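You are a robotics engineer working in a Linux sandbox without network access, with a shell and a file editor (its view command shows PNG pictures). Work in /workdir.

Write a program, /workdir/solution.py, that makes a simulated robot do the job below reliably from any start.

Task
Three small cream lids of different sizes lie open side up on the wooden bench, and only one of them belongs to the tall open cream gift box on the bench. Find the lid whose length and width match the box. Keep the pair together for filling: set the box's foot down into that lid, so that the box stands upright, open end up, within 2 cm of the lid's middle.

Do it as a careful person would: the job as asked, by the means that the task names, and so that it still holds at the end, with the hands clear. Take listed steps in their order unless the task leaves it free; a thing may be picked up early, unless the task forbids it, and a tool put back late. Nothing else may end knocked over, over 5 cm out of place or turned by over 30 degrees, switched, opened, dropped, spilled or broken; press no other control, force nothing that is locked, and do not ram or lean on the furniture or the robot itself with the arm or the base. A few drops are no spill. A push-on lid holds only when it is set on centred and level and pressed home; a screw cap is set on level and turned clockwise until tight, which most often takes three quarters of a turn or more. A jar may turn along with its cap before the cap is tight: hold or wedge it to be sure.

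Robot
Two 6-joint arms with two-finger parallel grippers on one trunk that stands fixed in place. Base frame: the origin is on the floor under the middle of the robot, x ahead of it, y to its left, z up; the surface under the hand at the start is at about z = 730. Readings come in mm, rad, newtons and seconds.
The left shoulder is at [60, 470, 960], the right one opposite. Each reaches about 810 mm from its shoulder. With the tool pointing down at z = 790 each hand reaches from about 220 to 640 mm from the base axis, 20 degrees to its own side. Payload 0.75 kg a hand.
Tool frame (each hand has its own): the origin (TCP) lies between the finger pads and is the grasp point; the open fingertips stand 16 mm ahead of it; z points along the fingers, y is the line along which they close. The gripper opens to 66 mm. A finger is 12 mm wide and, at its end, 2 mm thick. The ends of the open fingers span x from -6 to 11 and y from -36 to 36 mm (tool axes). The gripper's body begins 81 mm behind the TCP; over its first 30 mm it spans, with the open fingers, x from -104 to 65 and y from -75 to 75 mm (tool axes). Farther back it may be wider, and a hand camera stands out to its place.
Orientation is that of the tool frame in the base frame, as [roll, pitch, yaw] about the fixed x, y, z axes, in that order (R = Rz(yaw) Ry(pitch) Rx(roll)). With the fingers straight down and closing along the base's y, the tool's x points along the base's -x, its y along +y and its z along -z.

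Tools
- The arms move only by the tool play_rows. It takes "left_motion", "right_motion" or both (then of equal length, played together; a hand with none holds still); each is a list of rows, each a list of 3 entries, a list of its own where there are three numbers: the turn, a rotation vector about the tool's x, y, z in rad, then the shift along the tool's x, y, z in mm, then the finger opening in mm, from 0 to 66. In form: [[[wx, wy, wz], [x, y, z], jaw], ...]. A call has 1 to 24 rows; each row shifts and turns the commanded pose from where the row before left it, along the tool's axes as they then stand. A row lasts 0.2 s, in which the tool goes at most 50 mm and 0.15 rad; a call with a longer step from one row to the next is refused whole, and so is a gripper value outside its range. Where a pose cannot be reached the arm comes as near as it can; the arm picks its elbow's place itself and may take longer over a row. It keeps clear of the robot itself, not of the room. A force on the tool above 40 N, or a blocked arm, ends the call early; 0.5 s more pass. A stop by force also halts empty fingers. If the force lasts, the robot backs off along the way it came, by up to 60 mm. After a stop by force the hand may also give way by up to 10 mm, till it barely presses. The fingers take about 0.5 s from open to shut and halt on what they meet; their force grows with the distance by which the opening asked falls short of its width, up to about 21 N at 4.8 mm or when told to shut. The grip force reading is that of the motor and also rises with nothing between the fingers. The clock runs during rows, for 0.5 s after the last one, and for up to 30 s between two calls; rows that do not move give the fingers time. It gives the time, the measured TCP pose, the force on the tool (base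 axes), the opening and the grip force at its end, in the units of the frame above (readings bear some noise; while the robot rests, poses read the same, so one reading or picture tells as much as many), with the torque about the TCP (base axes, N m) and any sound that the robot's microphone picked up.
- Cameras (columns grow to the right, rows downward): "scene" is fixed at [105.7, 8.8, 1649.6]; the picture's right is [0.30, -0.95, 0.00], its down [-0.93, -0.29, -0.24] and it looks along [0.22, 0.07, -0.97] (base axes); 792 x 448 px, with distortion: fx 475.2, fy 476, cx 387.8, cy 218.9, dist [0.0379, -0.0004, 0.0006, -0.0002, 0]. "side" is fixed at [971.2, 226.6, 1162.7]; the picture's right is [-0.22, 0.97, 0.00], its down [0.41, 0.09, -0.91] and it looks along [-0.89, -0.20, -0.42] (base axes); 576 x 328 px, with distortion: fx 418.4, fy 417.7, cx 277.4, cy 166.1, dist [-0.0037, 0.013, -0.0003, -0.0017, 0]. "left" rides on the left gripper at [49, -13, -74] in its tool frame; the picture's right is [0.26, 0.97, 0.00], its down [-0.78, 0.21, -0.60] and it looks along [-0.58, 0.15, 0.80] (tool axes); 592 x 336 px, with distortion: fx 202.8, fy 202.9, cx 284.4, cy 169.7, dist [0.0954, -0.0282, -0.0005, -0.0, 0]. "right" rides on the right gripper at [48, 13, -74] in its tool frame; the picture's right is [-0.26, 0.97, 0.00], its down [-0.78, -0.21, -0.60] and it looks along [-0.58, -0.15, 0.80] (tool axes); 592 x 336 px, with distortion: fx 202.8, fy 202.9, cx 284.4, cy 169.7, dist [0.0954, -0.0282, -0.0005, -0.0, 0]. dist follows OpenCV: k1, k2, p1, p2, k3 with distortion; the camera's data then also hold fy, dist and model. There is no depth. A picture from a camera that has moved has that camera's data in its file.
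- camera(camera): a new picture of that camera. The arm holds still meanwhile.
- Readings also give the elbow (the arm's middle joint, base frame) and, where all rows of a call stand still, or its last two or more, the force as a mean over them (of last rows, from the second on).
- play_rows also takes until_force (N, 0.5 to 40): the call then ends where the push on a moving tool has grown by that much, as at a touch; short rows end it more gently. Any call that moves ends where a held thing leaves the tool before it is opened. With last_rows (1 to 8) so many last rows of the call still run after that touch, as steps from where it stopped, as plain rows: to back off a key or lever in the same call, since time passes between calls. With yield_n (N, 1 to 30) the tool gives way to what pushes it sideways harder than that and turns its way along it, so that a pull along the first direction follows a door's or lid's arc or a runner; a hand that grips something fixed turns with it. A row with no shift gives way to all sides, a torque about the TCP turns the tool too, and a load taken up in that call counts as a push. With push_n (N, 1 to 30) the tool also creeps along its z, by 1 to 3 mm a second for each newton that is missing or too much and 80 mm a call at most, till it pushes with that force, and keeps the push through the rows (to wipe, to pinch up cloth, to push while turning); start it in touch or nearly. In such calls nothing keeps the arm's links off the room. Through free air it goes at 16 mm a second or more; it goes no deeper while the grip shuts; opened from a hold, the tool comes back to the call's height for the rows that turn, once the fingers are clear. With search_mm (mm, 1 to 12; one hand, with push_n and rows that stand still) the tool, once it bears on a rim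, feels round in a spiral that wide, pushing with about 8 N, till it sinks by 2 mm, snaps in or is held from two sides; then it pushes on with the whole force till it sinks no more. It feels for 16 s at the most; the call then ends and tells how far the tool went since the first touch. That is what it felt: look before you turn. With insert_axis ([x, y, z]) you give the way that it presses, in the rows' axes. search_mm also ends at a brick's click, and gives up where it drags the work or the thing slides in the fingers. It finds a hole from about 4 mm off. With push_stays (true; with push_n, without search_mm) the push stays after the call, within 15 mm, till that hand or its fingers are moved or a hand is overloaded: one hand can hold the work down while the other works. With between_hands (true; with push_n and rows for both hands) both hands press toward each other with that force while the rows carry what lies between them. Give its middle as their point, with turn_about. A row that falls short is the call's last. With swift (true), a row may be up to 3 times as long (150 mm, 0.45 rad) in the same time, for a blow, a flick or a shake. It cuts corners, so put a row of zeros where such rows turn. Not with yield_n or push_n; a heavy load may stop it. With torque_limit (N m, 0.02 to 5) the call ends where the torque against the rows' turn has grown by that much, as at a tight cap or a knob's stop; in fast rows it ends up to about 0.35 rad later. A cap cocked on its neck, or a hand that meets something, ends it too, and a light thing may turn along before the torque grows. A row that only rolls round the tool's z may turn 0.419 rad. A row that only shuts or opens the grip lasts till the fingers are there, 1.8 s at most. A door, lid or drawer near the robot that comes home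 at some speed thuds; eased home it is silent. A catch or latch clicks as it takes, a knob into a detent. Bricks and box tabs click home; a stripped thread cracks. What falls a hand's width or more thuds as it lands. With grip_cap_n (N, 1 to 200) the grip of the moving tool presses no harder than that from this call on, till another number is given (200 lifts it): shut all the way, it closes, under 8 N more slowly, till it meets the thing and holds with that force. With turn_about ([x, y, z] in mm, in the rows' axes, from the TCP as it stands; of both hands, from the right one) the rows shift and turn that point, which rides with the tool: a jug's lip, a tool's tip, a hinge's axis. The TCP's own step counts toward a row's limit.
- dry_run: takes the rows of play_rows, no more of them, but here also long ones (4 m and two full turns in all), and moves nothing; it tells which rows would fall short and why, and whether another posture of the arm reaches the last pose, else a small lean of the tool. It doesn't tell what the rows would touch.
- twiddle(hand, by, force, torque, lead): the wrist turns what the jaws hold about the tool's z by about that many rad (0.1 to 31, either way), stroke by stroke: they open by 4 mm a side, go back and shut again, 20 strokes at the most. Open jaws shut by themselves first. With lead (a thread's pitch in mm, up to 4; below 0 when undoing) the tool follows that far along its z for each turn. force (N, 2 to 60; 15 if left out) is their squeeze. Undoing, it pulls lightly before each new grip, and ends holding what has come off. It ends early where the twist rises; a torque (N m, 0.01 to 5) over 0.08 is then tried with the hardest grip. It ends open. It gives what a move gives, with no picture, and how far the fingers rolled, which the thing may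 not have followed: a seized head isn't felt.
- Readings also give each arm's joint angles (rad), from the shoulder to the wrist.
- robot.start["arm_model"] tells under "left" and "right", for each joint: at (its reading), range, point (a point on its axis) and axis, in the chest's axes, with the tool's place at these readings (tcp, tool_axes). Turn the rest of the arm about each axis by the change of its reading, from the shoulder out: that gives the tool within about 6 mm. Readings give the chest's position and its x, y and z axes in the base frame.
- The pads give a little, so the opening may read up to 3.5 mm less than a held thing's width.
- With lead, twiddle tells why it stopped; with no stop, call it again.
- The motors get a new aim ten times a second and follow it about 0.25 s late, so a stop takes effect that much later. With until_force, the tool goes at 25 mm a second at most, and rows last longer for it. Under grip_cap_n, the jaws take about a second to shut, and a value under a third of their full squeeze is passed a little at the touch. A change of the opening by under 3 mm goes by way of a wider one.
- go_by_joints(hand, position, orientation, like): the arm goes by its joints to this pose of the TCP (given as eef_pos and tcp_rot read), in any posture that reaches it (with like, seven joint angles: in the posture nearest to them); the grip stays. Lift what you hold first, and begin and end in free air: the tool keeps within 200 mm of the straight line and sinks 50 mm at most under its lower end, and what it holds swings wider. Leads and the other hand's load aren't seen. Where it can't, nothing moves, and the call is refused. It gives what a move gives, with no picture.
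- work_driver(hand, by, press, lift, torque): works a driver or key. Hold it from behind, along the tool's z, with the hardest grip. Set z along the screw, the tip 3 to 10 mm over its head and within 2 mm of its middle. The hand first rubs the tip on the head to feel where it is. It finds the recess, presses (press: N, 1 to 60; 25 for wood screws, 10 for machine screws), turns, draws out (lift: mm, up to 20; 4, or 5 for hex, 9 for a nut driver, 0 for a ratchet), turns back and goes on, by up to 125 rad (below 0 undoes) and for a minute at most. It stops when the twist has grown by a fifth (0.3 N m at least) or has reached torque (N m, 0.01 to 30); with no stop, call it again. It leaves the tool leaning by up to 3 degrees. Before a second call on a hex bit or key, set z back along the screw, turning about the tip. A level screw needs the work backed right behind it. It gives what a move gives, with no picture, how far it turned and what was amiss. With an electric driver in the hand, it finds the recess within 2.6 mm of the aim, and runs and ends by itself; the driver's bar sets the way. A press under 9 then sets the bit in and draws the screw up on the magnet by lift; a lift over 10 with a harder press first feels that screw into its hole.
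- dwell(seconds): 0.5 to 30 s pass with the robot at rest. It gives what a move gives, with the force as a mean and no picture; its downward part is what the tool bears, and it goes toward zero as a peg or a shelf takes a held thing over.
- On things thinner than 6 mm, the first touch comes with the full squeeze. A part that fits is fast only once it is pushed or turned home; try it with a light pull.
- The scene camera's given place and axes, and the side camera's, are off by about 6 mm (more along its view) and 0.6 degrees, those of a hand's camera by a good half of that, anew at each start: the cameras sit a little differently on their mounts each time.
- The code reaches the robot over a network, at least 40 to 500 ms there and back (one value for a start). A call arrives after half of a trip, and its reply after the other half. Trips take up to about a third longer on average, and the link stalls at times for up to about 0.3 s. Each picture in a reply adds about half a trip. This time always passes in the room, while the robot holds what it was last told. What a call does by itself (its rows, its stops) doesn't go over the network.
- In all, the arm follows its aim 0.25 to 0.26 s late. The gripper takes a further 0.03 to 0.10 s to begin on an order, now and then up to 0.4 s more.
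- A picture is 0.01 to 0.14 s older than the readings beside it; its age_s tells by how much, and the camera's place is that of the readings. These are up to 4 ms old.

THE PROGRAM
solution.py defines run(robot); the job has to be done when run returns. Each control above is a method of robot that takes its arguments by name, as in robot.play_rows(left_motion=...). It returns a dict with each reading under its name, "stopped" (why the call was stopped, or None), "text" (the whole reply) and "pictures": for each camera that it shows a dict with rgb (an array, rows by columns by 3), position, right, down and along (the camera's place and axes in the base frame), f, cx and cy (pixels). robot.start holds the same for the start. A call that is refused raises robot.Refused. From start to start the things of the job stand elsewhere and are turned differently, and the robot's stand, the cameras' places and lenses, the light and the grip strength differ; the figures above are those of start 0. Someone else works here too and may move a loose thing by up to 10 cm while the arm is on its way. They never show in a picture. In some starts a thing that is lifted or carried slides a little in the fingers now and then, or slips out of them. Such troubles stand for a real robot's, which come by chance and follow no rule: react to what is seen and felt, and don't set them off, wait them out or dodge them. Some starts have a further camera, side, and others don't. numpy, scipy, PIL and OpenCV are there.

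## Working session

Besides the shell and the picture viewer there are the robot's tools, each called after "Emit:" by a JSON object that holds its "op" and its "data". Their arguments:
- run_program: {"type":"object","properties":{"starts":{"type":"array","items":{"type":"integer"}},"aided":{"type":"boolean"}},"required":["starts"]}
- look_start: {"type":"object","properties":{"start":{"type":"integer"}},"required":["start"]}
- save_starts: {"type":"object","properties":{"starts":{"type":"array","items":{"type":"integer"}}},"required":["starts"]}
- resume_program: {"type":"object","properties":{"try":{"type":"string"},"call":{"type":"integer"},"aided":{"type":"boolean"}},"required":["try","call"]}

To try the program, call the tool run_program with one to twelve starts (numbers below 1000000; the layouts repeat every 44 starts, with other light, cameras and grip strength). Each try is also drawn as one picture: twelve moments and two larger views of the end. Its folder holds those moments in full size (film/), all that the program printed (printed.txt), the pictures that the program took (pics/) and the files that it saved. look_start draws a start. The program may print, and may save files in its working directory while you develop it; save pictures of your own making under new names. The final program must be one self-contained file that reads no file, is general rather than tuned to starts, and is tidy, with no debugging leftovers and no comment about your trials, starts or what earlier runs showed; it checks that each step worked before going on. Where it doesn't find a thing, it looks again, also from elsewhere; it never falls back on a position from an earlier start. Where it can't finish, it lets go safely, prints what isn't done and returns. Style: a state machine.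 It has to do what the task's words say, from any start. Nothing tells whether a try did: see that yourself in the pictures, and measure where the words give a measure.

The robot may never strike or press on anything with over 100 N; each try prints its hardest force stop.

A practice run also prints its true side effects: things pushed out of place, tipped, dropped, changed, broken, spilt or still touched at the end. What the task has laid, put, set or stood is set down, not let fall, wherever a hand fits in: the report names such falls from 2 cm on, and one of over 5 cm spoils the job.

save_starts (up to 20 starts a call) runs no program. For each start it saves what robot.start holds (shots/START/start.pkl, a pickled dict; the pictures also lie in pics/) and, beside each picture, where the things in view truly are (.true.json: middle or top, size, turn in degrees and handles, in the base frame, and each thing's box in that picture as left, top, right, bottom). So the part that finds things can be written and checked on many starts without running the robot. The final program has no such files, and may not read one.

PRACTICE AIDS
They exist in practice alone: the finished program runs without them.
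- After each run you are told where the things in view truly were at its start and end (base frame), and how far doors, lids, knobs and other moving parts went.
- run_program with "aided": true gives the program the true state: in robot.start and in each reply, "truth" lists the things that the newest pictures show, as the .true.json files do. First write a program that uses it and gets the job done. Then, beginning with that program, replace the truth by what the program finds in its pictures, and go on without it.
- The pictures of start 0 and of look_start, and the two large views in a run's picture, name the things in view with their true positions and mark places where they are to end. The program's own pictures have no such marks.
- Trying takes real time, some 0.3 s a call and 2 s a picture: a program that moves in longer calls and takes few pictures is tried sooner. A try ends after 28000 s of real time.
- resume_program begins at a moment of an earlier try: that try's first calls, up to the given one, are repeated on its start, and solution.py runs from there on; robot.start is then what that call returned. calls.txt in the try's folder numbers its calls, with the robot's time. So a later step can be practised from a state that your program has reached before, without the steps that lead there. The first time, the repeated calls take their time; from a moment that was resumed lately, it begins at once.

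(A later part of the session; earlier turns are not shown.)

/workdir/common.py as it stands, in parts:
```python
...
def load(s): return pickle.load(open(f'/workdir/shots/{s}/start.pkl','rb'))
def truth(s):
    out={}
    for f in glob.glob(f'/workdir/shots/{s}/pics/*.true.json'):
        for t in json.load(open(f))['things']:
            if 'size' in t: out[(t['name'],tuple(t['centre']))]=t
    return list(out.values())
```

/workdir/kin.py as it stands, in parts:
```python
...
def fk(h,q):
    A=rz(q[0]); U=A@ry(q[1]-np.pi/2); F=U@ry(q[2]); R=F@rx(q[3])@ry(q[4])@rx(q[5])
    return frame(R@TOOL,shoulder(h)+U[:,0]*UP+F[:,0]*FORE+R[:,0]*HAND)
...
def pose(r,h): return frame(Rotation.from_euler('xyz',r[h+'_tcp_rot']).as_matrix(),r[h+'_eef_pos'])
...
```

Emit:
{"op": "run_program", "data": {"starts": [1,2], "aided": true}}

```text
start 1: the program ran to its end; ended at 102 s after 65 calls; force stops 0; side effects: none; picture: runs/004_start1/film.png
truly, at the start (base frame, mm): wide gift box middle [356.0, -25.0, 786.0], turned -45.0 degrees; wide gift box lid middle [478.0, 10.0, 741.0], turned 106.0 degrees; slim gift box lid middle [355.0, 129.0, 741.0], turned -45.0 degrees; front left blank near short wall middle [374.0, 242.0, 731.0], turned to 0.0 degrees (shut 0.0, open 90.0); front right blank near short wall middle [488.0, 127.0, 731.0], turned to 0.0 degrees (shut 0.0, open 90.0); front left blank right long wall middle [462.0, 250.0, 731.0], turned to 0.0 degrees (shut 0.0, open 90.0); front right blank left long wall middle [498.0, 215.0, 731.0], turned to 0.0 degrees (shut 0.0, open 90.0); box blank middle [417.0, 290.0, 731.0], turned -42.0 degrees; box blank middle [537.0, 170.0, 731.0], turned -49.0 degrees; front left blank left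 long wall middle [373.0, 330.0, 731.0], turned to 0.0 degrees (shut 0.0, open 90.0); front right blank right long wall middle [577.0, 124.0, 731.0], turned to 0.0 degrees (shut 0.0, open 90.0); front left blank far short wall middle [461.0, 338.0, 731.0], turned to 0.0 degrees (shut 0.0, open 90.0); front right blank far short wall middle [587.0, 212.0, 731.0], turned to 0.0 degrees (shut 0.0, open 90.0); maroon gift box lid middle [468.0, -168.0, 736.0], turned -45.0 degrees; rear right blank near short wall middle [624.0, 261.0, 731.0], turned to 0.0 degrees (shut 0.0, open 90.0); batch card middle [269.0, 396.0, 731.0], turned -45.0 degrees
truly, at the end (base frame, mm): wide gift box middle [356.0, -25.0, 786.0], turned -45.0 degrees; wide gift box lid middle [478.0, 10.0, 741.0], turned 106.0 degrees; maroon gift box lid middle [468.0, -168.0, 736.0], turned -45.0 degrees; maroon box lid middle [742.0, -49.0, 738.0], turned -48.0 degrees; slim gift box lid middle [355.0, 129.0, 741.0], turned -45.0 degrees; taped tray middle [640.0, 53.0, 739.0], turned -41.0 degrees; front left blank near short wall middle [374.0, 242.0, 731.0], turned to 0.0 degrees (shut 0.0, open 90.0); front right blank near short wall middle [488.0, 127.0, 731.0], turned to 0.0 degrees (shut 0.0, open 90.0); front left blank right long wall middle [462.0, 250.0, 731.0], turned to 0.0 degrees (shut 0.0, open 90.0); front right blank left long wall middle [498.0, 215.0, 731.0], turned to 0.0 degrees (shut 0.0, open 90.0); box blank middle [417.0, 290.0, 731.0], turned -42.0 degrees; box blank middle [537.0, 170.0, 731.0], turned -49.0 degrees; small packing box middle [894.0, -180.0, 765.0], turned -45.0 degrees; front left blank left long wall middle [373.0, 330.0, 731.0], turned to 0.0 degrees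 (shut 0.0, open 90.0); front right blank right long wall middle [577.0, 124.0, 731.0], turned to 0.0 degrees (shut 0.0, open 90.0); front left blank far short wall middle [461.0, 338.0, 731.0], turned to 0.0 degrees (shut 0.0, open 90.0)
truly, parts that move: front left blank near short wall turns from 0 (shut) to 90 (open) degrees: 0 at the start, 0 to 0 on the way, 0 at the end; front right blank near short wall turns from 0 (shut) to 90 (open) degrees: 0 at the start, 0 to 0 on the way, 0 at the end; front left blank right long wall turns from 0 (shut) to 90 (open) degrees: 0 at the start, 0 to 0 on the way, 0 at the end; front right blank left long wall turns from 0 (shut) to 90 (open) degrees: 0 at the start, 0 to 0 on the way, 0 at the end; front left blank left long wall turns from 0 (shut) to 90 (open) degrees: 0 at the start, 0 to 0 on the way, 0 at the end; front right blank right long wall turns from 0 (shut) to 90 (open) degrees: 0 at the start, 0 to 0 on the way, 0 at the end; front left blank far short wall turns from 0 (shut) to 90 (open) degrees: 0 at the start, 0 to 0 on the way, 0 at the end; front right blank far short wall turns from 0 (shut) to 90 (open) degrees: 0 at the start, 0 to 0 on the way, 0 at the end

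start 2: the program ran to its end; ended at 86 s after 65 calls; force stops 0; side effects: none; picture: runs/004_start2/film.png
truly, at the start (base frame, mm): wide gift box middle [371.0, -22.0, 786.0], turned -45.0 degrees; wide gift box lid middle [516.0, -1.0, 741.0], turned 178.0 degrees; maroon gift box lid middle [504.0, -133.0, 736.0], turned -45.0 degrees; slim gift box lid middle [391.0, 164.0, 741.0], turned -45.0 degrees; front left blank near short wall middle [409.0, 277.0, 731.0], turned to 0.0 degrees (shut 0.0, open 90.0); front right blank near short wall middle [524.0, 162.0, 731.0], turned to 0.0 degrees (shut 0.0, open 90.0); box blank middle [453.0, 325.0, 731.0], turned -42.0 degrees; front left blank right long wall middle [497.0, 285.0, 731.0], turned to 0.0 degrees (shut 0.0, open 90.0); front left blank left long wall middle [408.0, 365.0, 731.0], turned to 0.0 degrees (shut 0.0, open 90.0); front right blank left long wall middle [533.0, 250.0, 731.0], turned to 0.0 degrees (shut 0.0, open 90.0); box blank middle [573.0, 205.0, 731.0], turned -49.0 degrees; batch card middle [304.0, 431.0, 731.0], turned -45.0 degrees; front left blank far short wall middle [496.0, 374.0, 731.0], turned to 0.0 degrees (shut 0.0, open 90.0); front right blank right long wall middle [612.0, 160.0, 731.0], turned to 0.0 degrees (shut 0.0, open 90.0); front right blank far short wall middle [622.0, 248.0, 731.0], turned to 0.0 degrees (shut 0.0, open 90.0)
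truly, at the end (base frame, mm): wide gift box middle [371.0, -22.0, 786.0], turned -45.0 degrees; wide gift box lid middle [516.0, -1.0, 741.0], turned 178.0 degrees; maroon gift box lid middle [504.0, -133.0, 736.0], turned -45.0 degrees; maroon box lid middle [778.0, -14.0, 738.0], turned -48.0 degrees; taped tray middle [675.0, 88.0, 739.0], turned -41.0 degrees; slim gift box lid middle [391.0, 164.0, 741.0], turned -45.0 degrees; small packing box middle [930.0, -145.0, 765.0], turned -45.0 degrees; front left blank near short wall middle [409.0, 277.0, 731.0], turned to 0.0 degrees (shut 0.0, open 90.0); front right blank right long wall middle [612.0, 160.0, 731.0], turned to 0.0 degrees (shut 0.0, open 90.0); front right blank near short wall middle [524.0, 162.0, 731.0], turned to 0.0 degrees (shut 0.0, open 90.0); box blank middle [453.0, 325.0, 731.0], turned -42.0 degrees; front left blank right long wall middle [497.0, 285.0, 731.0], turned to 0.0 degrees (shut 0.0, open 90.0); front left blank left long wall middle [408.0, 365.0, 731.0], turned to 0.0 degrees (shut 0.0, open 90.0); front right blank left long wall middle [533.0, 250.0, 731.0], turned to 0.0 degrees (shut 0.0, open 90.0); box blank middle [573.0, 205.0, 731.0], turned -49.0 degrees; batch card middle [304.0, 431.0, 731.0], turned -45.0 degrees
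truly, parts that move: front left blank near short wall turns from 0 (shut) to 90 (open) degrees: 0 at the start, 0 to 0 on the way, 0 at the end; front right blank near short wall turns from 0 (shut) to 90 (open) degrees: 0 at the start, 0 to 0 on the way, 0 at the end; front left blank right long wall turns from 0 (shut) to 90 (open) degrees: 0 at the start, 0 to 0 on the way, 0 at the end; front left blank left long wall turns from 0 (shut) to 90 (open) degrees: 0 at the start, 0 to 0 on the way, 0 at the end; front right blank left long wall turns from 0 (shut) to 90 (open) degrees: 0 at the start, 0 to 0 on the way, 0 at the end; front left blank far short wall turns from 0 (shut) to 90 (open) degrees: 0 at the start, 0 to 0 on the way, 0 at the end; front right blank right long wall turns from 0 (shut) to 90 (open) degrees: 0 at the start, 0 to 0 on the way, 0 at the end; front right blank far short wall turns from 0 (shut) to 90 (open) degrees: 0 at the start, 0 to 0 on the way, 0 at the end
```

```bash
cd /workdir; python3 -c "
from kin import *; import pickle
np.set_printoptions(precision=1,suppress=True,linewidth=150,floatmode='fixed')
for s in (1,2):
  q0,log=pickle.load(open(f'runs/004_start{s}/log.pkl','rb'))
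  for i,(tag,qc,qm,r) in enumerate(log):
    if s==2 and tag in('ramp','away'): continue
    if tag=='ramp' and i%2: continue
    if tag=='away': continue
    print(tag,round((qc-q0)[0]*1e3),(qm-qc)*1e3,(pose(r,'right')[:3,3]-fk('right',qc)[:3,3]),r['right_contact_force'])
"
```

```text
go 0 [  0.5 -10.7  13.4   5.2   7.4  -0.3] [-3.8 -0.1  1.7] [-21.6, -8.9, 2.5]
hold 0 [-0.5 -8.7  9.2  7.1  8.4 -2.0] [-3.0 -0.1  2.0] [-22.5, -8.7, 2.1]
hold 0 [-0.7 -7.9  7.3  6.9  9.5 -1.8] [-2.8 -0.1  2.1] [-19.8, -8.6, 2.9]
hold 0 [-0.6 -8.2  7.8  6.3  7.5 -2.2] [-2.5 -0.1  2.2] [-19.0, -6.9, 2.1]
ramp 0 [-0.6 -9.2 10.0  6.5  6.3 -2.7] [-2.7 -0.2  2.1] [-16.3, -6.3, 2.1]
ramp 10 [-3.9 -2.4 -2.0  1.0  4.4 -3.0] [ 1.0 -1.9  2.0] [-21.3, -9.5, 2.2]
ramp 20 [-3.7 -5.8 -8.6  8.0 -2.8 -2.0] [3.9 0.6 7.2] [-1.3, -1.5, 3.2]
ramp 30 [ -2.0   0.7 -17.6   7.2   6.1  -2.1] [3.3 1.6 5.7] [-3.0, -2.0, 3.6]
ramp 40 [-2.2 -7.7 -5.5  6.5 -1.9 -1.1] [3.1 1.0 7.0] [-3.2, -1.7, 3.4]
ramp 30 [ 4.3  4.5 -4.5  5.3  9.8  7.7] [-2.9  2.8 -1.4] [-19.7, -8.7, 0.3]
ramp 20 [ 3.1 14.4 -3.5  6.4  6.2  1.5] [-3.4  2.0 -7.7] [-16.7, -6.9, -1.7]
ramp 10 [ 1.2 23.2  0.6 14.1  5.0  1.6] [ -4.9   1.4 -14.3] [8.0, 3.8, -2.3]
ramp 0 [ 2.0 34.1 -6.3  8.8 15.9  1.0] [ -6.3   0.8 -19.8] [-1.0, -0.2, -4.5]
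ramp -10 [  1.3  42.2 -11.7  13.1  15.0  -3.5] [ -5.5   1.4 -22.9] [10.8, 5.3, -5.1]
ramp -20 [  1.5  49.5 -13.3   7.0  15.9   5.8] [ -5.5   0.6 -27.6] [-1.0, 0.5, -8.5]
ramp -30 [-1.1 46.9 -5.4 16.8 10.3 -4.8] [ -5.3   0.4 -28.3] [-1.6, 0.6, -8.4]
ramp -40 [-1.8 43.6  1.3 15.0 11.5 -3.6] [ -6.0  -0.6 -29.1] [1.7, 0.7, -7.1]
ramp -30 [-3.4 33.7 -7.9  6.9  3.8 -4.9] [ -1.2  -1.5 -18.9] [26.6, 10.0, -2.2]
ramp -20 [-5.2 21.1  4.7 12.1 -6.1 -7.9] [ -1.0  -2.1 -14.3] [15.6, 5.4, -1.9]
ramp -10 [-4.6 10.9  3.6  9.0 -6.0 -4.0] [ 0.1 -1.8 -7.4] [14.4, 5.7, 0.8]
ramp 0 [-4.7  1.5  4.3 10.3 -1.6 -8.1] [-0.0 -1.5 -1.9] [10.5, 3.5, 0.4]
dither 0 [-2.1 37.3 -5.4 12.5  6.5 -4.0] [ -4.1  -0.8 -21.4] [24.6, 10.4, -3.9]
hold 0 [-2.1 36.7 -4.6 12.5  6.2 -4.0] [ -4.2  -0.8 -21.3] [24.4, 10.0, -3.9]
dither 0 [ 0.5  1.5 -3.0  9.7  9.1 -2.0] [-1.8  1.6  0.0] [-9.7, -4.4, 3.1]
hold 0 [ 0.4  2.4 -4.7  9.6  9.9 -1.9] [-1.6  1.6  0.0] [-9.0, -4.0, 2.1]
dither 0 [ -1.7  40.9 -16.4   9.6  16.6   0.9] [ -3.8  -0.5 -20.5] [-6.2, -2.0, -7.4]
hold 0 [ -1.5  40.6 -17.7   8.6  16.3   1.3] [ -3.4  -0.4 -19.9] [-1.5, -0.3, -6.1]
dither 0 [-1.9 12.9 -5.0  7.0  4.5 -2.2] [-0.8 -0.3 -6.3] [10.8, 3.4, 1.3]
hold 0 [-2.2 14.1 -7.3  7.5  7.3 -1.7] [-0.9 -0.3 -6.4] [6.6, 3.7, 0.0]
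back 0 [  1.8  42.6 -16.7  10.7  16.0  -2.3] [ -4.9   1.6 -21.4] [29.5, 12.4, -4.2]
dwell 0 [  1.8  40.8 -15.5   8.8  15.1  -1.9] [ -4.7   1.3 -20.7] [26.1, 12.2, -2.7]
dwell 0 [  0.6  37.9 -13.0   9.6  14.3  -2.7] [ -4.5   0.7 -19.7] [21.8, 9.2, -4.5]
back 0 [-3.6 -9.8 14.7  6.0 -7.3 -6.3] [-0.3 -1.8  1.6] [-24.9, -10.6, -0.3]
dwell 0 [-2.9 -8.3 10.7  6.4 -5.4 -5.2] [-0.1 -1.1  2.0] [-18.3, -8.0, 0.4]
dwell 0 [-2.3 -6.8  8.6  6.1 -5.0 -4.3] [-0.0 -0.7  1.8] [-13.9, -6.2, 1.4]
back 0 [ 0.8 40.3 -6.6  8.3  8.9  4.2] [ -5.3   0.1 -23.2] [28.8, 11.7, -5.0]
dwell 0 [-0.1 35.0 -0.6  8.1  6.7  2.5] [ -5.4  -0.7 -21.9] [14.8, 7.0, -5.6]
dwell 0 [-0.2 32.3  1.0  7.7  4.0  1.4] [ -4.9  -0.7 -20.6] [13.2, 5.9, -5.7]
back 0 [-3.1 -5.6  7.9  2.1 -0.9 -2.8] [-0.3 -1.9  0.8] [-24.5, -10.0, -0.3]
dwell 0 [-2.0 -4.2  5.7  3.8 -1.0 -2.6] [-0.3 -0.9  0.8] [-19.1, -7.7, 1.8]
dwell 0 [-1.5 -2.8  3.5  3.5 -0.3 -1.7] [-0.2 -0.5  0.7] [-14.0, -6.5, 1.7]
go 0 [ 2.0 -7.6  6.7 -5.7 11.7  3.0] [-3.2 -0.6  1.4] [-25.2, -11.3, 1.5]
hold 0 [ 1.6 -4.1  2.1 -4.9  9.9  3.6] [-2.1 -0.3  1.0] [-25.6, -10.7, 0.8]
hold 0 [ 1.4 -3.0 -0.8 -5.2 11.7  4.0] [-1.8 -0.3  1.2] [-23.6, -9.6, 1.0]
hold 0 [ 1.6 -2.8 -1.5 -5.6 11.1  4.1] [-1.6 -0.2  1.3] [-23.0, -8.9, 0.5]
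dither 0 [ -0.2  33.0 -18.1  -3.5  13.9   8.4] [ -1.7  -1.0 -15.4] [20.4, 8.3, -4.1]
hold 0 [ -0.2  33.0 -18.1  -3.5  13.9   8.4] [ -1.7  -1.0 -15.4] [24.0, 10.2, -2.6]
dither 0 [ -1.8  10.6 -18.0  -0.2   7.5   0.7] [ 2.2 -0.1 -0.7] [-5.2, -1.9, 1.4]
hold 0 [ -1.8  10.2 -17.0  -0.1   6.8   0.6] [ 2.1 -0.1 -0.8] [-3.9, -1.5, 1.7]
dither 0 [ 3.4 34.8 -3.1 -1.8  1.4  6.2] [ -4.3   0.2 -21.1] [8.5, 4.3, -6.1]
hold 0 [ 3.3 34.8 -4.3 -2.0  2.7  6.6] [ -4.2   0.2 -20.7] [8.7, 4.1, -5.8]
dither 0 [ 2.8 -4.4  2.8  3.1  4.3  3.6] [-2.0  1.8  1.6] [-28.7, -10.8, -0.7]
hold 0 [ 2.4 -3.9  1.6  4.3  5.0  2.8] [-1.8  1.8  1.8] [-16.6, -6.3, 0.5]
back 0 [  2.5  42.0 -15.2   3.4  10.5   9.2] [ -4.0   1.0 -21.6] [31.5, 13.5, -3.5]
dwell 0 [ 1.1 38.1 -9.7  3.5  7.6  6.7] [ -3.9   0.0 -20.9] [21.8, 8.5, -4.4]
dwell 0 [ 1.1 36.6 -9.5  2.6  7.0  6.7] [ -3.6  -0.1 -20.1] [17.9, 7.8, -2.8]
back 0 [-2.9 -9.2 17.0 -3.9 -8.9 -3.5] [-0.3 -3.1  0.0] [-27.8, -11.5, -0.6]
dwell 0 [-1.5 -4.8  9.0  1.5 -2.2 -3.3] [-0.8 -1.2  0.0] [-28.0, -12.1, -0.7]
dwell 0 [-1.8 -2.2  2.3  2.7  1.9 -5.0] [-0.3 -0.8  0.5] [-20.8, -9.6, 0.6]
back 0 [-0.2 31.8 -1.9  5.8  8.1 -0.8] [ -4.8  -0.9 -19.6] [31.3, 12.4, -2.8]
dwell 0 [-0.4 27.3  5.9  0.7  2.5 -0.5] [ -4.8  -2.1 -19.5] [26.0, 11.2, -3.6]
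dwell 0 [-0.7 25.5  6.8  0.6  3.5 -0.4] [ -4.9  -2.3 -18.7] [19.6, 9.2, -3.2]
back 0 [-2.8 -5.8  3.2 -4.1  3.2  1.3] [ 0.3 -2.4  2.1] [-27.7, -11.4, -1.1]
dwell 0 [-3.3 -3.2 -1.5  0.9  5.9 -0.6] [ 0.5 -1.7  2.2] [-11.5, -5.2, 1.0]
dwell 0 [-3.0 -2.4 -1.9  0.8  5.5 -0.3] [ 0.5 -1.5  1.9] [-9.7, -3.5, 0.6]
```

```bash
mkdir -p /workdir/src; cd /workdir/src; cat > a_head.py <<'E'
"""Stand the tall gift box in the lid that matches it.

The box and the lids are found by their cream rims. One hand carries the box,
the camera of the other hand watches its foot, and the foot goes into the lid
corner first. Lengths are in mm, angles in rad, poses are 4 x 4 matrices.
"""
from collections import namedtuple
from itertools import product

import cv2
import numpy as np
from scipy.spatial.transform import Rotation

BENCH_Z = 730.0
BOX = np.array([89.0, 44.0, 113.0])     # the gift box: length, width, height
LID_EXCESS = 6.0                        # a lid is this much longer and wider than its box
LID = np.array([BOX[0] + LID_EXCESS, BOX[1] + LID_EXCESS, 22.0])
BOARD = 2.0                             # thickness of the card
UP = np.array([0.0, 0.0, 1.0])
DEG = np.pi / 180
inv = np.linalg.inv
norm = np.linalg.norm


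# ------------------------------------------------------------------ geometry

def rot(vector):
    return Rotation.from_rotvec(vector).as_matrix()


def rotvec(matrix):
    return Rotation.from_matrix(matrix).as_rotvec()


def rx(a):
    return np.array([[1, 0, 0], [0, np.cos(a), -np.sin(a)], [0, np.sin(a), np.cos(a)]])


def ry(a):
    return np.array([[np.cos(a), 0, np.sin(a)], [0, 1, 0], [-np.sin(a), 0, np.cos(a)]])


def rz(a):
    return np.array([[np.cos(a), -np.sin(a), 0], [np.sin(a), np.cos(a), 0], [0, 0, 1]])


def unit(v):
    return v / (norm(v, axis=-1, keepdims=True) + 1e-12)


def frame(rotation=np.eye(3), position=(0, 0, 0)):
    pose = np.eye(4)
    pose[:3, :3], pose[:3, 3] = rotation, position
    return pose


def shift(x, y, z):
    return frame(position=(x, y, z))


def apply(pose, points):
    return np.asarray(points, float) @ pose[:3, :3].T + pose[:3, 3]


def turn_about(pivot, rotation):
    return frame(rotation, pivot - rotation @ pivot)


def on_bench(x, y, yaw):
    return frame(rz(yaw), (x, y, BENCH_Z))


def yaw_of(pose):
    return np.arctan2(pose[1, 0], pose[0, 0])


def tilt_of(pose):
    return np.arccos(np.clip(pose[2, 2], -1, 1))


def gap(a, b):
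    """Distance and angle between two poses."""
    return norm(a[:3, 3] - b[:3, 3]), norm(rotvec(a[:3, :3].T @ b[:3, :3]))


def blend(a, b, t):
    turn = rotvec(a[:3, :3].T @ b[:3, :3])
    return frame(a[:3, :3] @ rot(t * turn), (1 - t) * a[:3, 3] + t * b[:3, 3])


def facing_like(pose, other):
    """Of the two poses that a half turn makes alike, the one nearer to `other`."""
    return pose if pose[:3, 0] @ other[:3, 0] >= 0 else pose @ frame(rz(np.pi))


E
cat > b_vision.py <<'E'
# -------------------------------------------------------------------- vision

class View:
    """A picture, as logarithms of its colours, with its camera."""

    def __init__(self, picture):
        axes = np.column_stack([picture[k] for k in ("right", "down", "along")])
        self.pose = frame(rot(rotvec(axes)), picture["position"])
        self.focal = np.array([picture["f"], picture.get("fy", picture["f"])])
        self.centre = np.array([picture["cx"], picture["cy"]])
        self.dist = picture.get("dist", np.zeros(5))
        self.log = np.log(np.asarray(picture["rgb"], np.float32) + 15)
        self.size = np.array(self.log.shape[1::-1])

    @property
    def eye(self):
        return self.pose[:3, 3]

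    def project(self, points):
        """Pixels of base-frame points; those out of the lens's field get negative ones."""
        p = (points - self.eye) @ self.pose[:3, :3]
        depth = np.maximum(p[..., 2], 1e-3)
        x, y = p[..., 0] / depth, p[..., 1] / depth
        k1, k2, p1, p2, k3 = self.dist
        r2 = x * x + y * y
        radial = 1 + r2 * (k1 + r2 * (k2 + r2 * k3))
        xy = np.stack([x * radial + 2 * p1 * x * y + p2 * (r2 + 2 * x * x),
                       y * radial + p1 * (r2 + 2 * y * y) + 2 * p2 * x * y], -1)
        return np.where(r2[..., None] < 3.2, xy * self.focal + self.centre, -99.0)

    def shows(self, pixels, margin=0):
        return np.all((pixels >= margin) & (pixels <= self.size - 1 - margin), axis=-1)

    def sample(self, pixels):
        return cv2.remap(self.log, pixels.astype(np.float32), None, cv2.INTER_LINEAR,
                         borderMode=cv2.BORDER_REPLICATE)


# A rectangular rim, as it would be if it lay at the height of a lid's rim.
Rim = namedtuple("Rim", "middle yaw length width score shade")
MAP_STEP, MAP_REACH, MAP_MIDDLE = 1.5, 450.0, np.array([470.0, 0.0])


def map_points(turn, cells):
    """Base-frame points of cells (column, row) of a map of the bench that is turned by `turn`."""
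    xy = (cells * MAP_STEP - MAP_REACH) @ rz(turn)[:2, :2].T + MAP_MIDDLE
    return np.concatenate([xy, np.full(xy.shape[:-1] + (1,), BENCH_Z + LID[2])], -1)


def ridges(brightness, span):
    """How clearly (0 to 1) a thin bright line runs along the row through each cell."""
    smooth = cv2.blur(brightness, (5, 1))
    rise, fall = (smooth - np.roll(smooth, s, 0) for s in (span, -span))
    strength = 0.25 * np.maximum(rise, fall).clip(0, 0.3) + np.minimum(rise, fall).clip(-0.05)
    return cv2.dilate(np.clip((strength - 0.02) / 0.1, 0, 1), np.ones((3, 1)))


def rectangles(along, across, arm=12, smallest=16, largest=115):
    """Rectangles (score, left, top, right, bottom) whose four sides lie on ridges."""
    def corners(sx, sy):
        a = cv2.blur(along, (arm, 1), anchor=(0 if sx > 0 else arm - 1, 0))
        b = cv2.blur(across, (1, arm), anchor=(0, 0 if sy > 0 else arm - 1))
        both = cv2.GaussianBlur(a * b, (0, 0), 0.8)
        return np.argwhere((both > 0.15) & (both == cv2.dilate(both, np.ones((5, 5)))))[:, ::-1]

    rows, columns = np.cumsum(along, 1), np.cumsum(across, 0)
    found = []
    for sy in (1, -1):
        first, second = corners(1, sy), corners(-1, -sy)
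        span = (second[None] - first[:, None]) * (1, sy)
        i, j = np.nonzero(np.all((span >= smallest) & (span <= largest), -1))
        (x0, y0), (x1, y1) = np.minimum(first[i], second[j]).T, np.maximum(first[i], second[j]).T
        sides = np.array([(rows[y, x1] - rows[y, x0]) / (x1 - x0) for y in (y0, y1)]
                         + [(columns[y1, x] - columns[y0, x]) / (y1 - y0) for x in (x0, x1)])
        score = 0.7 * sides.mean(0) + 0.3 * sides.min(0)
        found += [r for r in zip(score, x0, y0, x1, y1) if r[0] > 0.45]
    return found


def find_rims(view):
    """The rims in a picture that have grey card inside and wood around them."""
    n = int(2 * MAP_REACH / MAP_STEP)
    cells = np.stack(np.meshgrid(np.arange(n), np.arange(n)), -1).astype(float)
    flat = view.sample(view.project(map_points(0, cells)))
    pixel = (view.eye[2] - BENCH_Z) / view.focal[0]
    span = int(np.clip(round(1.8 * pixel / MAP_STEP), 2, 4))
    found = []
    for turn in np.arange(0, 90, 2.5) * DEG:
        matrix = cv2.getRotationMatrix2D((n / 2, n / 2), turn / DEG, 1)
        image = cv2.warpAffine(flat, matrix, (n, n), borderMode=cv2.BORDER_REPLICATE)
        bright, warmth = image[..., 1].copy(), image[..., 0] - image[..., 2]
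        for score, x0, y0, x1, y1 in rectangles(ridges(bright, span), ridges(bright.T, span).T):
            if min(x0, y0) < 10:
                continue
            inside = np.s_[y0 + 3:y1 - 2, x0 + 3:x1 - 2]
            around = np.s_[y0 - 10:y1 + 11, x0 - 10:x1 + 11]
            if np.percentile(warmth[around], 80) - np.percentile(warmth[inside], 85) < 0.15:
                continue
            rim = np.median(bright[[y0, y1], x0:x1])
            size = np.array([x1 - x0, y1 - y0]) * MAP_STEP + BOARD
            middle = map_points(turn, np.array([x0 + x1, y0 + y1]) / 2)[:2]
            found.append(Rim(middle, turn + (size[1] > size[0]) * np.pi / 2, size.max(), size.min(),
                             score, rim - np.percentile(bright[inside], 35)))
    rims = []
    for rim in sorted(found, key=lambda r: -r.score):
        if all(norm(rim.middle - r.middle) > 12 for r in rims):
            rims.append(rim)
    return rims


def raised(view, rim, height):
    """The pose and the length and width of a thing of this height that has this rim."""
    scale = (view.eye[2] - BENCH_Z - height) / (view.eye[2] - BENCH_Z - LID[2])
    middle = view.eye[:2] + scale * (rim.middle - view.eye[:2])
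    return on_bench(*middle, rim.yaw), scale * np.array([rim.length, rim.width])


E
cd /workdir; cat > t_det.py <<'E'
import sys,time; from common import *
exec(open('src/a_head.py').read()+open('src/b_vision.py').read())
np.set_printoptions(precision=0,suppress=True,linewidth=150)
for s in range(32):
    st=load(s); T={t['name']:t for t in truth(s)}
    v=View(st['pictures']['scene']); t=time.time(); rims=find_rims(v); out=[]
    for r in rims:
        tag='?'
        for nm,k in (('wide gift box','BOX'),('wide gift box lid','LID'),('slim gift box lid','slim'),('maroon gift box lid','long')):
            if nm in T:
                P,sz=raised(v,r,T[nm]['size'][2])
                if norm(P[:2,3]-T[nm]['centre'][:2])<30: tag=k; break
        if tag=='?': P,sz=raised(v,r,22)
        if tag=='?' and sz[1]>80: continue
        out.append(f"{tag}{sz} {r.score:.2f} {r.shade:.1f}"+(f" @{P[:2,3]}" if tag=='?' else ''))
    print(s,f'{time.time()-t:.1f}s',' | '.join(sorted(out)))
E
python3 t_det.py
```

```text
0 1.6s ?[38. 30.] 0.46 -0.1 @[401. -35.] | BOX[89. 42.] 1.00 1.4 | LID[95. 50.] 0.97 0.1 | long[87. 31.] 0.47 0.5 | slim[48. 41.] 1.00 0.2
1 1.5s BOX[45. 41.] 0.56 1.1 | BOX[50. 45.] 0.57 0.7 | BOX[89. 43.] 0.99 1.0 | LID[94. 50.] 0.59 -0.0 | slim[50. 40.] 0.96 0.2
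2 1.6s ?[40. 38.] 0.55 0.8 @[331. 233.] | ?[47. 30.] 0.49 0.6 @[575. 298.] | BOX[46. 38.] 0.55 0.9 | BOX[51. 43.] 0.56 1.4 | BOX[89. 43.] 1.00 1.4 | LID[92. 52.] 1.00 0.0 | long[129.  31.] 0.61 -0.1
3 1.7s ?[107.  32.] 0.46 0.5 @[417. 193.] | ?[168.  58.] 0.45 0.3 @[ 512. -182.] | ?[36. 29.] 0.52 0.7 @[379. 224.] | ?[38. 32.] 0.55 0.8 @[420. 159.] | ?[41. 30.] 0.58 0.9 @[351. -92.] | ?[44. 41.] 0.54 0.2 @[ 350. -262.] | ?[52. 38.] 0.50 0.5 @[ 571. -180.] | ?[56. 56.] 0.47 0.4 @[ 567. -192.] | ?[64. 42.] 0.49 0.5 @[456. 149.] | ?[65. 52.] 0.57 0.0 @[ 487. -179.] | ?[72. 41.] 0.47 0.3 @[441. 160.] | BOX[45. 30.] 0.63 1.4 | BOX[45. 33.] 0.58 0.8 | BOX[57. 43.] 0.59 1.5 | BOX[60. 45.] 0.63 1.2 | BOX[88. 43.] 1.00 1.4 | LID[94. 52.] 0.88 0.0 | LID[94. 77.] 0.47 -0.0 | slim[48. 41.] 1.00 0.3
4 1.6s ?[138.  46.] 0.52 -0.0 @[563.  96.] | ?[28. 26.] 0.60 0.2 @[260. 427.] | BOX[46. 43.] 0.63 1.0 | BOX[50. 43.] 0.61 1.2 | BOX[90. 23.] 0.48 1.3 | BOX[90. 44.] 1.00 1.4 | LID[95. 50.] 1.00 0.2 | long[131.  32.] 0.85 -0.0 | slim[50. 41.] 1.00 0.4
5 1.5s ?[104.  59.] 0.45 0.6 @[ 580. -306.] | ?[38. 35.] 0.54 0.9 @[ 534. -288.] | ?[48. 30.] 0.45 0.1 @[603. 191.] | ?[77. 30.] 0.51 0.7 @[831. 365.] | ?[90. 29.] 0.48 0.8 @[ 564. -299.] | BOX[45. 41.] 0.62 1.6 | BOX[46. 43.] 0.63 0.7 | BOX[92. 45.] 1.00 1.1 | LID[96. 50.] 0.99 0.2 | long[134.  32.] 0.76 -0.0
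6 1.5s ?[107.  26.] 0.46 0.5 @[350. 174.] | ?[28. 26.] 0.53 0.8 @[ 354. -140.] | ?[29. 28.] 0.59 0.0 @[397. -97.] | ?[29. 29.] 0.46 0.1 @[303. 327.] | ?[40. 34.] 0.51 1.0 @[254. 214.] | ?[42. 26.] 0.53 0.1 @[351. 207.] | ?[48. 26.] 0.67 1.2 @[336.  -3.] | ?[48. 34.] 0.56 0.6 @[ 351. -158.] | ?[58. 40.] 0.54 0.2 @[268. -49.] | ?[62. 26.] 0.63 0.4 @[ 372. -140.] | BOX[40. 24.] 0.52 1.4 | BOX[43. 43.] 0.67 1.3 | BOX[49. 43.] 0.67 1.3 | BOX[67. 43.] 0.67 1.4 | BOX[87. 43.] 1.00 1.4 | LID[92. 50.] 1.00 0.1 | long[129.  31.] 0.48 0.6 | slim[40. 30.] 0.48 0.5
7 1.3s ?[53. 26.] 0.55 0.3 @[286. 423.] | ?[58. 26.] 0.55 0.2 @[296. 412.] | BOX[124.  44.] 0.95 1.3 | BOX[44. 31.] 0.60 1.3 | BOX[54. 44.] 0.61 1.4 | BOX[89. 44.] 0.94 1.5 | LID[94. 48.] 0.95 0.2 | long[129.  29.] 0.82 -0.0 | slim[106.  48.] 0.58 0.9 | slim[50. 40.] 1.00 0.4 | slim[80. 48.] 0.60 0.6
8 1.3s ?[30. 26.] 0.53 0.2 @[277. 432.] | ?[32. 26.] 0.45 -0.0 @[290. 418.] | ?[50. 29.] 0.62 1.4 @[383.  89.] | BOX[45. 32.] 0.57 1.2 | BOX[61. 42.] 0.56 1.2 | BOX[67. 42.] 0.62 1.3 | BOX[90. 44.] 1.00 1.4 | BOX[91. 23.] 0.55 1.5 | LID[95. 52.] 0.91 0.2 | long[131.  31.] 0.91 -0.0 | slim[44. 32.] 0.47 0.2 | slim[65. 29.] 0.49 0.1
9 1.2s ?[28. 26.] 0.47 0.2 @[323. 414.] | ?[38. 35.] 0.51 1.0 @[442.  94.] | ?[48. 29.] 0.45 0.2 @[ 615. -149.] | ?[50. 28.] 0.46 0.2 @[438. 210.] | ?[59. 26.] 0.55 0.3 @[312. 425.] | BOX[43. 39.] 0.66 0.5 | BOX[50. 42.] 0.67 0.8 | BOX[86. 42.] 1.00 0.7 | LID[92. 48.] 0.94 0.1 | long[128.  28.] 0.64 -0.1 | slim[38. 35.] 0.52 0.7 | slim[52. 38.] 0.71 0.2 | slim[65. 40.] 0.47 0.6
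10 1.6s ?[130.  30.] 0.50 0.7 @[463. -93.] | ?[29. 28.] 0.46 0.0 @[ 437. -137.] | ?[36. 34.] 0.47 0.6 @[454. 414.] | ?[48. 35.] 0.55 0.5 @[482. 165.] | ?[56. 35.] 0.45 0.0 @[291. 420.] | ?[62. 32.] 0.51 0.3 @[ 485. -116.] | ?[64. 48.] 0.48 0.1 @[ 505. -195.] | BOX[87. 42.] 0.98 0.5 | LID[94. 47.] 0.85 0.1 | slim[47. 42.] 1.00 0.2
11 1.6s ?[50. 44.] 0.58 0.7 @[367. 119.] | ?[52. 26.] 0.46 0.2 @[357. 130.] | BOX[52. 42.] 0.53 1.4 | BOX[90. 44.] 0.94 1.4 | LID[94. 50.] 1.00 0.2 | long[131.  31.] 0.80 0.0 | slim[48. 42.] 0.99 0.4 | slim[98. 26.] 0.52 0.1
12 1.6s BOX[43. 35.] 0.57 1.3 | BOX[54. 42.] 0.57 1.4 | BOX[88. 25.] 0.46 1.4 | BOX[88. 43.] 1.00 1.4 | LID[94. 48.] 0.98 0.0 | long[129.  32.] 0.57 -0.1 | slim[48. 41.] 1.00 0.3
13 1.7s ?[102.  28.] 0.45 0.4 @[ 502. -145.] | ?[131.  28.] 0.45 0.6 @[ 531. -154.] | ?[155.  36.] 0.46 0.4 @[ 566. -187.] | ?[28. 26.] 0.54 0.2 @[301. 402.] | ?[30. 28.] 0.57 0.1 @[418. 204.] | ?[30. 29.] 0.53 0.3 @[ 430. -122.] | ?[35. 28.] 0.47 0.4 @[589. 310.] | ?[38. 28.] 0.57 0.8 @[ 451. -135.] | ?[38. 32.] 0.62 0.9 @[ 437. -136.] | ?[38. 36.] 0.51 0.8 @[359. 233.] | ?[47. 26.] 0.53 0.3 @[281. 424.] | ?[47. 38.] 0.48 0.6 @[ 621. -196.] | ?[47. 42.] 0.64 1.5 @[385.  19.] | ?[60. 26.] 0.58 0.3 @[290. 413.] | ?[66. 36.] 0.47 0.5 @[ 469. -136.] | ?[76. 50.] 0.51 0.1 @[ 666. -217.] | ?[77. 60.] 0.47 0.5 @[ 478. -124.] | ?[88. 29.] 0.46 0.7 @[ 458. -197.] | BOX[45. 26.] 0.62 0.5 | BOX[52. 45.] 0.65 0.8 | BOX[62. 42.] 0.63 1.5 | BOX[88. 43.] 1.00 1.5 | LID[52. 30.] 0.50 0.2 | LID[64. 47.] 0.54 -0.1 | LID[94. 47.] 1.00 0.1 | long[102.  28.] 0.49 0.9 | long[155.  32.] 0.52 0.6 | long[37. 26.] 0.53 0.0 | slim[48. 40.] 0.92 0.1
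14 1.4s ?[107.  41.] 0.45 0.2 @[371. 157.] | ?[30. 26.] 0.49 0.4 @[596. 185.] | ?[35. 34.] 0.48 0.7 @[ 485. -254.] | ?[38. 26.] 0.55 0.5 @[ 497. -258.] | ?[47. 47.] 0.63 1.5 @[348.  40.] | ?[59. 26.] 0.46 0.6 @[598. 172.] | BOX[44. 23.] 0.58 1.0 | BOX[49. 44.] 0.66 1.4 | BOX[88. 44.] 0.95 1.6 | LID[95. 48.] 1.00 0.1 | long[131.  31.] 0.83 -0.1 | slim[29. 26.] 0.54 0.3 | slim[40. 26.] 0.52 1.0 | slim[48. 42.] 0.60 0.9
15 1.3s ?[30. 30.] 0.47 0.8 @[225.  89.] | ?[32. 26.] 0.52 0.4 @[238. 150.] | ?[32. 28.] 0.60 0.8 @[225. 228.] | ?[44. 26.] 0.50 0.6 @[225. 172.] | ?[48. 46.] 0.58 1.3 @[367.  40.] | BOX[46. 34.] 0.57 0.7 | BOX[63. 46.] 0.59 1.0 | BOX[90. 45.] 1.00 1.3 | LID[95. 48.] 0.99 0.1 | long[132.  31.] 0.64 -0.0
16 1.4s ?[29. 28.] 0.47 0.0 @[ 512. -206.] | ?[32. 30.] 0.46 0.4 @[ 378. -241.] | ?[38. 26.] 0.47 0.4 @[ 448. -228.] | ?[38. 28.] 0.53 0.8 @[ 422. -194.] | ?[41. 26.] 0.53 0.3 @[ 420. -219.] | ?[42. 28.] 0.52 0.3 @[ 441. -195.] | ?[44. 26.] 0.52 0.3 @[ 452. -189.] | ?[68. 62.] 0.48 0.6 @[ 493. -223.] | ?[80. 66.] 0.47 0.4 @[ 493. -211.] | BOX[47. 42.] 0.61 1.3 | BOX[49. 45.] 0.62 1.2 | BOX[51. 23.] 0.48 1.1 | BOX[90. 44.] 1.00 1.4 | BOX[91. 25.] 0.59 1.3 | LID[96. 48.] 1.00 0.0 | long[132.  29.] 0.65 -0.1 | slim[50. 41.] 1.00 0.3
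17 1.5s ?[101.  60.] 0.47 0.4 @[289. 153.] | ?[108.  29.] 0.47 0.6 @[249. 150.] | ?[36. 26.] 0.49 0.3 @[304. 121.] | ?[46. 26.] 0.52 0.6 @[330.  93.] | ?[48. 48.] 0.51 0.8 @[428.  19.] | ?[53. 28.] 0.49 0.2 @[339.  66.] | ?[54. 35.] 0.48 1.1 @[288. 122.] | ?[60. 46.] 0.45 0.4 @[336.  82.] | ?[72. 30.] 0.55 0.4 @[306. 139.] | ?[72. 68.] 0.52 0.2 @[286. 139.] | ?[77. 53.] 0.48 0.1 @[402.  64.] | ?[82. 76.] 0.63 0.5 @[402.  79.] | BOX[45. 25.] 0.56 1.2 | BOX[47. 46.] 0.57 1.1 | BOX[82. 23.] 0.46 1.2 | BOX[89. 43.] 0.85 1.5 | LID[52. 44.] 0.56 0.3 | LID[53. 47.] 0.56 0.0 | LID[95. 48.] 1.00 0.1 | long[131.  29.] 0.61 -0.0 | slim[120.  40.] 0.53 0.7 | slim[52. 41.] 0.70 0.6
18 1.5s ?[40. 35.] 0.51 0.6 @[292. 106.] | ?[50. 34.] 0.56 0.4 @[ 535. -113.] | ?[52. 47.] 0.57 1.4 @[399.  73.] | BOX[89. 45.] 0.52 1.1 | LID[52. 34.] 0.52 0.1 | LID[64. 47.] 0.53 0.3 | LID[64. 48.] 0.52 0.1 | LID[94. 50.] 0.96 0.2 | long[131.  29.] 0.70 0.0 | slim[36. 34.] 0.49 0.5
19 1.4s BOX[45. 43.] 0.58 0.8 | BOX[47. 46.] 0.57 1.3 | BOX[91. 43.] 1.00 1.4 | LID[95. 48.] 0.99 0.1 | long[131.  29.] 0.70 -0.0 | slim[50. 41.] 0.99 0.4
20 1.3s ?[106.  26.] 0.49 0.1 @[685. 206.] | ?[28. 26.] 0.49 0.3 @[ 502. -332.] | ?[35. 34.] 0.56 0.5 @[592. 212.] | ?[48. 28.] 0.53 1.1 @[396.  77.] | ?[82. 34.] 0.46 0.8 @[592. 188.] | ?[90. 36.] 0.45 0.4 @[621. 214.] | BOX[42. 34.] 0.65 1.6 | BOX[56. 43.] 0.62 1.3 | BOX[65. 45.] 0.57 1.6 | BOX[88. 42.] 0.97 1.6 | LID[94. 50.] 1.00 0.1 | LID[95. 29.] 0.47 0.1 | long[131.  29.] 0.56 -0.1 | long[90. 29.] 0.60 -0.1 | slim[48. 41.] 1.00 0.3
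21 1.7s ?[102.  77.] 0.56 -0.0 @[782. 265.] | ?[108.  26.] 0.48 -0.0 @[540.  17.] | ?[108.  28.] 0.58 0.1 @[720. 183.] | ?[110.  40.] 0.47 -0.1 @[595.  84.] | ?[110.  56.] 0.47 -0.1 @[707. 173.] | ?[113.  40.] 0.46 1.2 @[216. 344.] | ?[118.  29.] 0.58 0.3 @[658. 186.] | ?[164.  29.] 0.53 1.0 @[275.  85.] | ?[29. 26.] 0.53 0.0 @[330. 457.] | ?[32. 26.] 0.46 0.3 @[236. 383.] | ?[34. 28.] 0.53 0.3 @[199. 417.] | ?[35. 34.] 0.47 0.5 @[212. 165.] | ?[38. 26.] 0.60 0.2 @[211. 406.] | ?[40. 26.] 0.68 0.2 @[225. 393.] | ?[40. 36.] 0.46 0.7 @[ 255. -407.] | ?[41. 26.] 0.54 0.1 @[247. 374.] | ?[44. 26.] 0.48 0.1 @[233. 276.] | ?[44. 29.] 0.51 0.0 @[219. 278.] | ?[44. 29.] 0.65 0.5 @[241. 117.] | ?[48. 32.] 0.45 0.0 @[ 368. -331.] | ?[53. 48.] 0.52 0.0 @[235. 369.] | ?[90. 26.] 0.49 1.1 @[305. 209.] | BOX[107.  25.] 0.49 1.1 | BOX[116.  23.] 0.64 1.4 | BOX[44. 35.] 0.64 1.6 | BOX[57. 46.] 0.64 0.8 | BOX[91. 25.] 0.56 1.5 | BOX[92. 44.] 1.00 1.5 | LID[53. 44.] 0.55 0.1 | LID[53. 52.] 0.54 0.1 | LID[96. 26.] 0.53 0.3 | LID[96. 48.] 0.97 0.2 | long[134.  31.] 0.63 -0.1 | slim[42. 26.] 0.72 0.4 | slim[48. 34.] 0.80 0.6 | slim[78. 35.] 0.61 0.5
22 1.8s ?[106.  29.] 0.59 0.5 @[343. 298.] | ?[118.  38.] 0.51 0.0 @[626. 139.] | ?[124.  35.] 0.48 0.0 @[403. 197.] | ?[29. 26.] 0.49 0.1 @[410. 149.] | ?[40. 26.] 0.46 1.2 @[299.  46.] | ?[40. 32.] 0.61 0.7 @[348. 170.] | ?[42. 41.] 0.64 0.9 @[396. 115.] | ?[46. 28.] 0.46 0.7 @[487. 133.] | ?[50. 26.] 0.67 1.2 @[287.  43.] | ?[53. 30.] 0.46 0.0 @[356. 286.] | ?[53. 38.] 0.45 0.3 @[ 606. -308.] | ?[83. 42.] 0.49 0.2 @[416. 116.] | BOX[45. 30.] 0.63 0.9 | BOX[59. 45.] 0.61 1.2 | BOX[60. 44.] 0.63 1.2 | BOX[61. 25.] 0.47 1.2 | BOX[88. 26.] 0.56 1.3 | BOX[88. 44.] 1.00 1.4 | LID[48. 36.] 0.54 0.2 | LID[94. 48.] 0.99 0.1 | long[129.  31.] 0.59 -0.2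 | slim[41. 26.] 0.56 0.2 | slim[50. 41.] 1.00 0.3
23 1.2s ?[32. 26.] 0.61 0.2 @[352. 426.] | ?[68. 29.] 0.47 -0.0 @[ 530. -155.] | BOX[90. 45.] 0.94 1.3 | LID[94. 50.] 1.00 0.0 | long[131.  31.] 0.71 -0.0 | slim[50. 40.] 1.00 0.4
24 1.3s BOX[44. 39.] 0.58 1.2 | BOX[50. 42.] 0.58 1.5 | BOX[88. 45.] 1.00 1.4 | LID[94. 47.] 1.00 0.1 | long[131.  31.] 0.56 -0.2
25 1.4s ?[110.  38.] 0.59 0.0 @[761. 285.] | ?[36. 36.] 0.52 0.8 @[450. 171.] | ?[42. 30.] 0.47 0.9 @[445. 292.] | ?[52. 41.] 0.57 0.6 @[486.  21.] | BOX[54. 43.] 0.58 1.4 | BOX[89. 45.] 1.00 1.3 | LID[96. 48.] 0.98 0.1 | long[131.  31.] 0.75 -0.1 | slim[48. 42.] 1.00 0.2
26 1.5s ?[34. 28.] 0.51 0.9 @[ 477. -156.] | ?[38. 34.] 0.52 0.6 @[ 415. -102.] | ?[42. 34.] 0.47 0.4 @[ 428. -109.] | ?[50. 32.] 0.59 1.4 @[282. 164.] | BOX[43. 37.] 0.61 1.5 | BOX[56. 43.] 0.60 1.5 | BOX[62. 43.] 0.59 1.5 | BOX[89. 25.] 0.47 1.1 | BOX[90. 43.] 1.00 1.5 | LID[95. 48.] 0.92 0.1 | long[87. 31.] 0.53 -0.0 | slim[48. 44.] 1.00 0.2
27 1.2s ?[48. 38.] 0.55 0.1 @[534. -69.] | ?[77. 36.] 0.64 0.9 @[352. -83.] | BOX[55. 43.] 0.56 0.9 | BOX[88. 44.] 0.93 1.2 | LID[95. 47.] 0.99 0.1 | long[131.  29.] 0.67 -0.0 | slim[48. 41.] 1.00 0.5
28 1.5s ?[158.  26.] 0.59 0.5 @[315.  78.] | ?[29. 29.] 0.48 0.2 @[589. 218.] | ?[30. 26.] 0.45 -0.0 @[245. 375.] | ?[32. 26.] 0.58 1.2 @[427. 203.] | ?[34. 26.] 0.49 0.3 @[194. 422.] | ?[35. 26.] 0.54 0.2 @[223. 395.] | ?[35. 26.] 0.58 0.3 @[214. 404.] | ?[36. 29.] 0.55 0.6 @[ 438. -202.] | ?[38. 32.] 0.48 0.3 @[ 618. -346.] | ?[40. 26.] 0.49 0.7 @[397. 192.] | ?[40. 29.] 0.46 0.3 @[611. 199.] | ?[48. 26.] 0.59 1.0 @[523. 153.] | ?[48. 35.] 0.52 0.3 @[607. 210.] | ?[52. 36.] 0.46 -0.0 @[233. 374.] | ?[60. 32.] 0.69 1.1 @[411. 193.] | ?[64. 26.] 0.47 0.2 @[ 533. -244.] | ?[70. 30.] 0.55 0.6 @[360. 406.] | ?[78.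 28.] 0.47 0.7 @[521. 138.] | BOX[45. 29.] 0.58 1.0 | BOX[61. 45.] 0.58 1.3 | BOX[88. 44.] 1.00 1.4 | LID[126.  48.] 0.53 0.4 | LID[66. 48.] 0.60 0.1 | slim[41. 26.] 0.48 0.3 | slim[48. 42.] 0.90 0.3
29 1.5s ?[100.  29.] 0.47 0.3 @[ 514. -119.] | ?[29. 26.] 0.67 0.2 @[258. 424.] | ?[30. 26.] 0.59 0.7 @[394. 239.] | ?[30. 29.] 0.59 0.2 @[402. 165.] | ?[34. 32.] 0.68 -0.1 @[397. -99.] | ?[40. 35.] 0.51 0.8 @[361. 237.] | ?[48. 28.] 0.56 0.7 @[454.  37.] | ?[48. 29.] 0.61 0.5 @[504. -14.] | ?[48. 34.] 0.57 0.2 @[614. -85.] | ?[76. 26.] 0.48 0.0 @[ 505. -151.] | ?[80. 26.] 0.54 0.6 @[ 470. -114.] | ?[88. 56.] 0.56 0.3 @[ 661. -204.] | BOX[49. 45.] 0.60 0.6 | BOX[59. 45.] 0.58 0.4 | BOX[88. 43.] 1.00 0.6 | BOX[89. 26.] 0.45 0.8 | LID[65. 50.] 0.56 0.2 | LID[92. 52.] 1.00 0.0 | long[122.  31.] 0.48 0.7 | long[38. 26.] 0.55 0.6 | slim[48. 42.] 1.00 0.5
30 1.3s ?[107.  29.] 0.53 -0.1 @[539.  20.] | ?[116.  29.] 0.46 -0.1 @[708. 124.] | ?[146.  26.] 0.51 0.0 @[695. 116.] | ?[30. 26.] 0.58 0.4 @[741. 151.] | ?[38. 30.] 0.47 0.0 @[ 481. -249.] | ?[44. 26.] 0.49 0.0 @[ 436. -249.] | ?[48. 32.] 0.46 0.4 @[ 424. -193.] | ?[50. 35.] 0.49 0.4 @[489. -85.] | ?[65. 32.] 0.60 -0.0 @[ 372. -144.] | BOX[43. 42.] 0.57 1.5 | BOX[66. 44.] 0.57 1.2 | BOX[90. 44.] 1.00 1.5 | LID[96. 50.] 1.00 0.2 | long[127.  32.] 0.45 0.6 | long[42. 35.] 0.54 0.7 | slim[42. 29.] 0.51 0.2 | slim[48. 41.] 1.00 0.3
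31 1.3s ?[54. 48.] 0.56 1.0 @[279.  19.] | BOX[89. 45.] 0.93 1.3 | LID[94. 50.] 0.95 0.1 | long[131.  31.] 0.64 -0.0 | slim[48. 41.] 0.97 0.3
```

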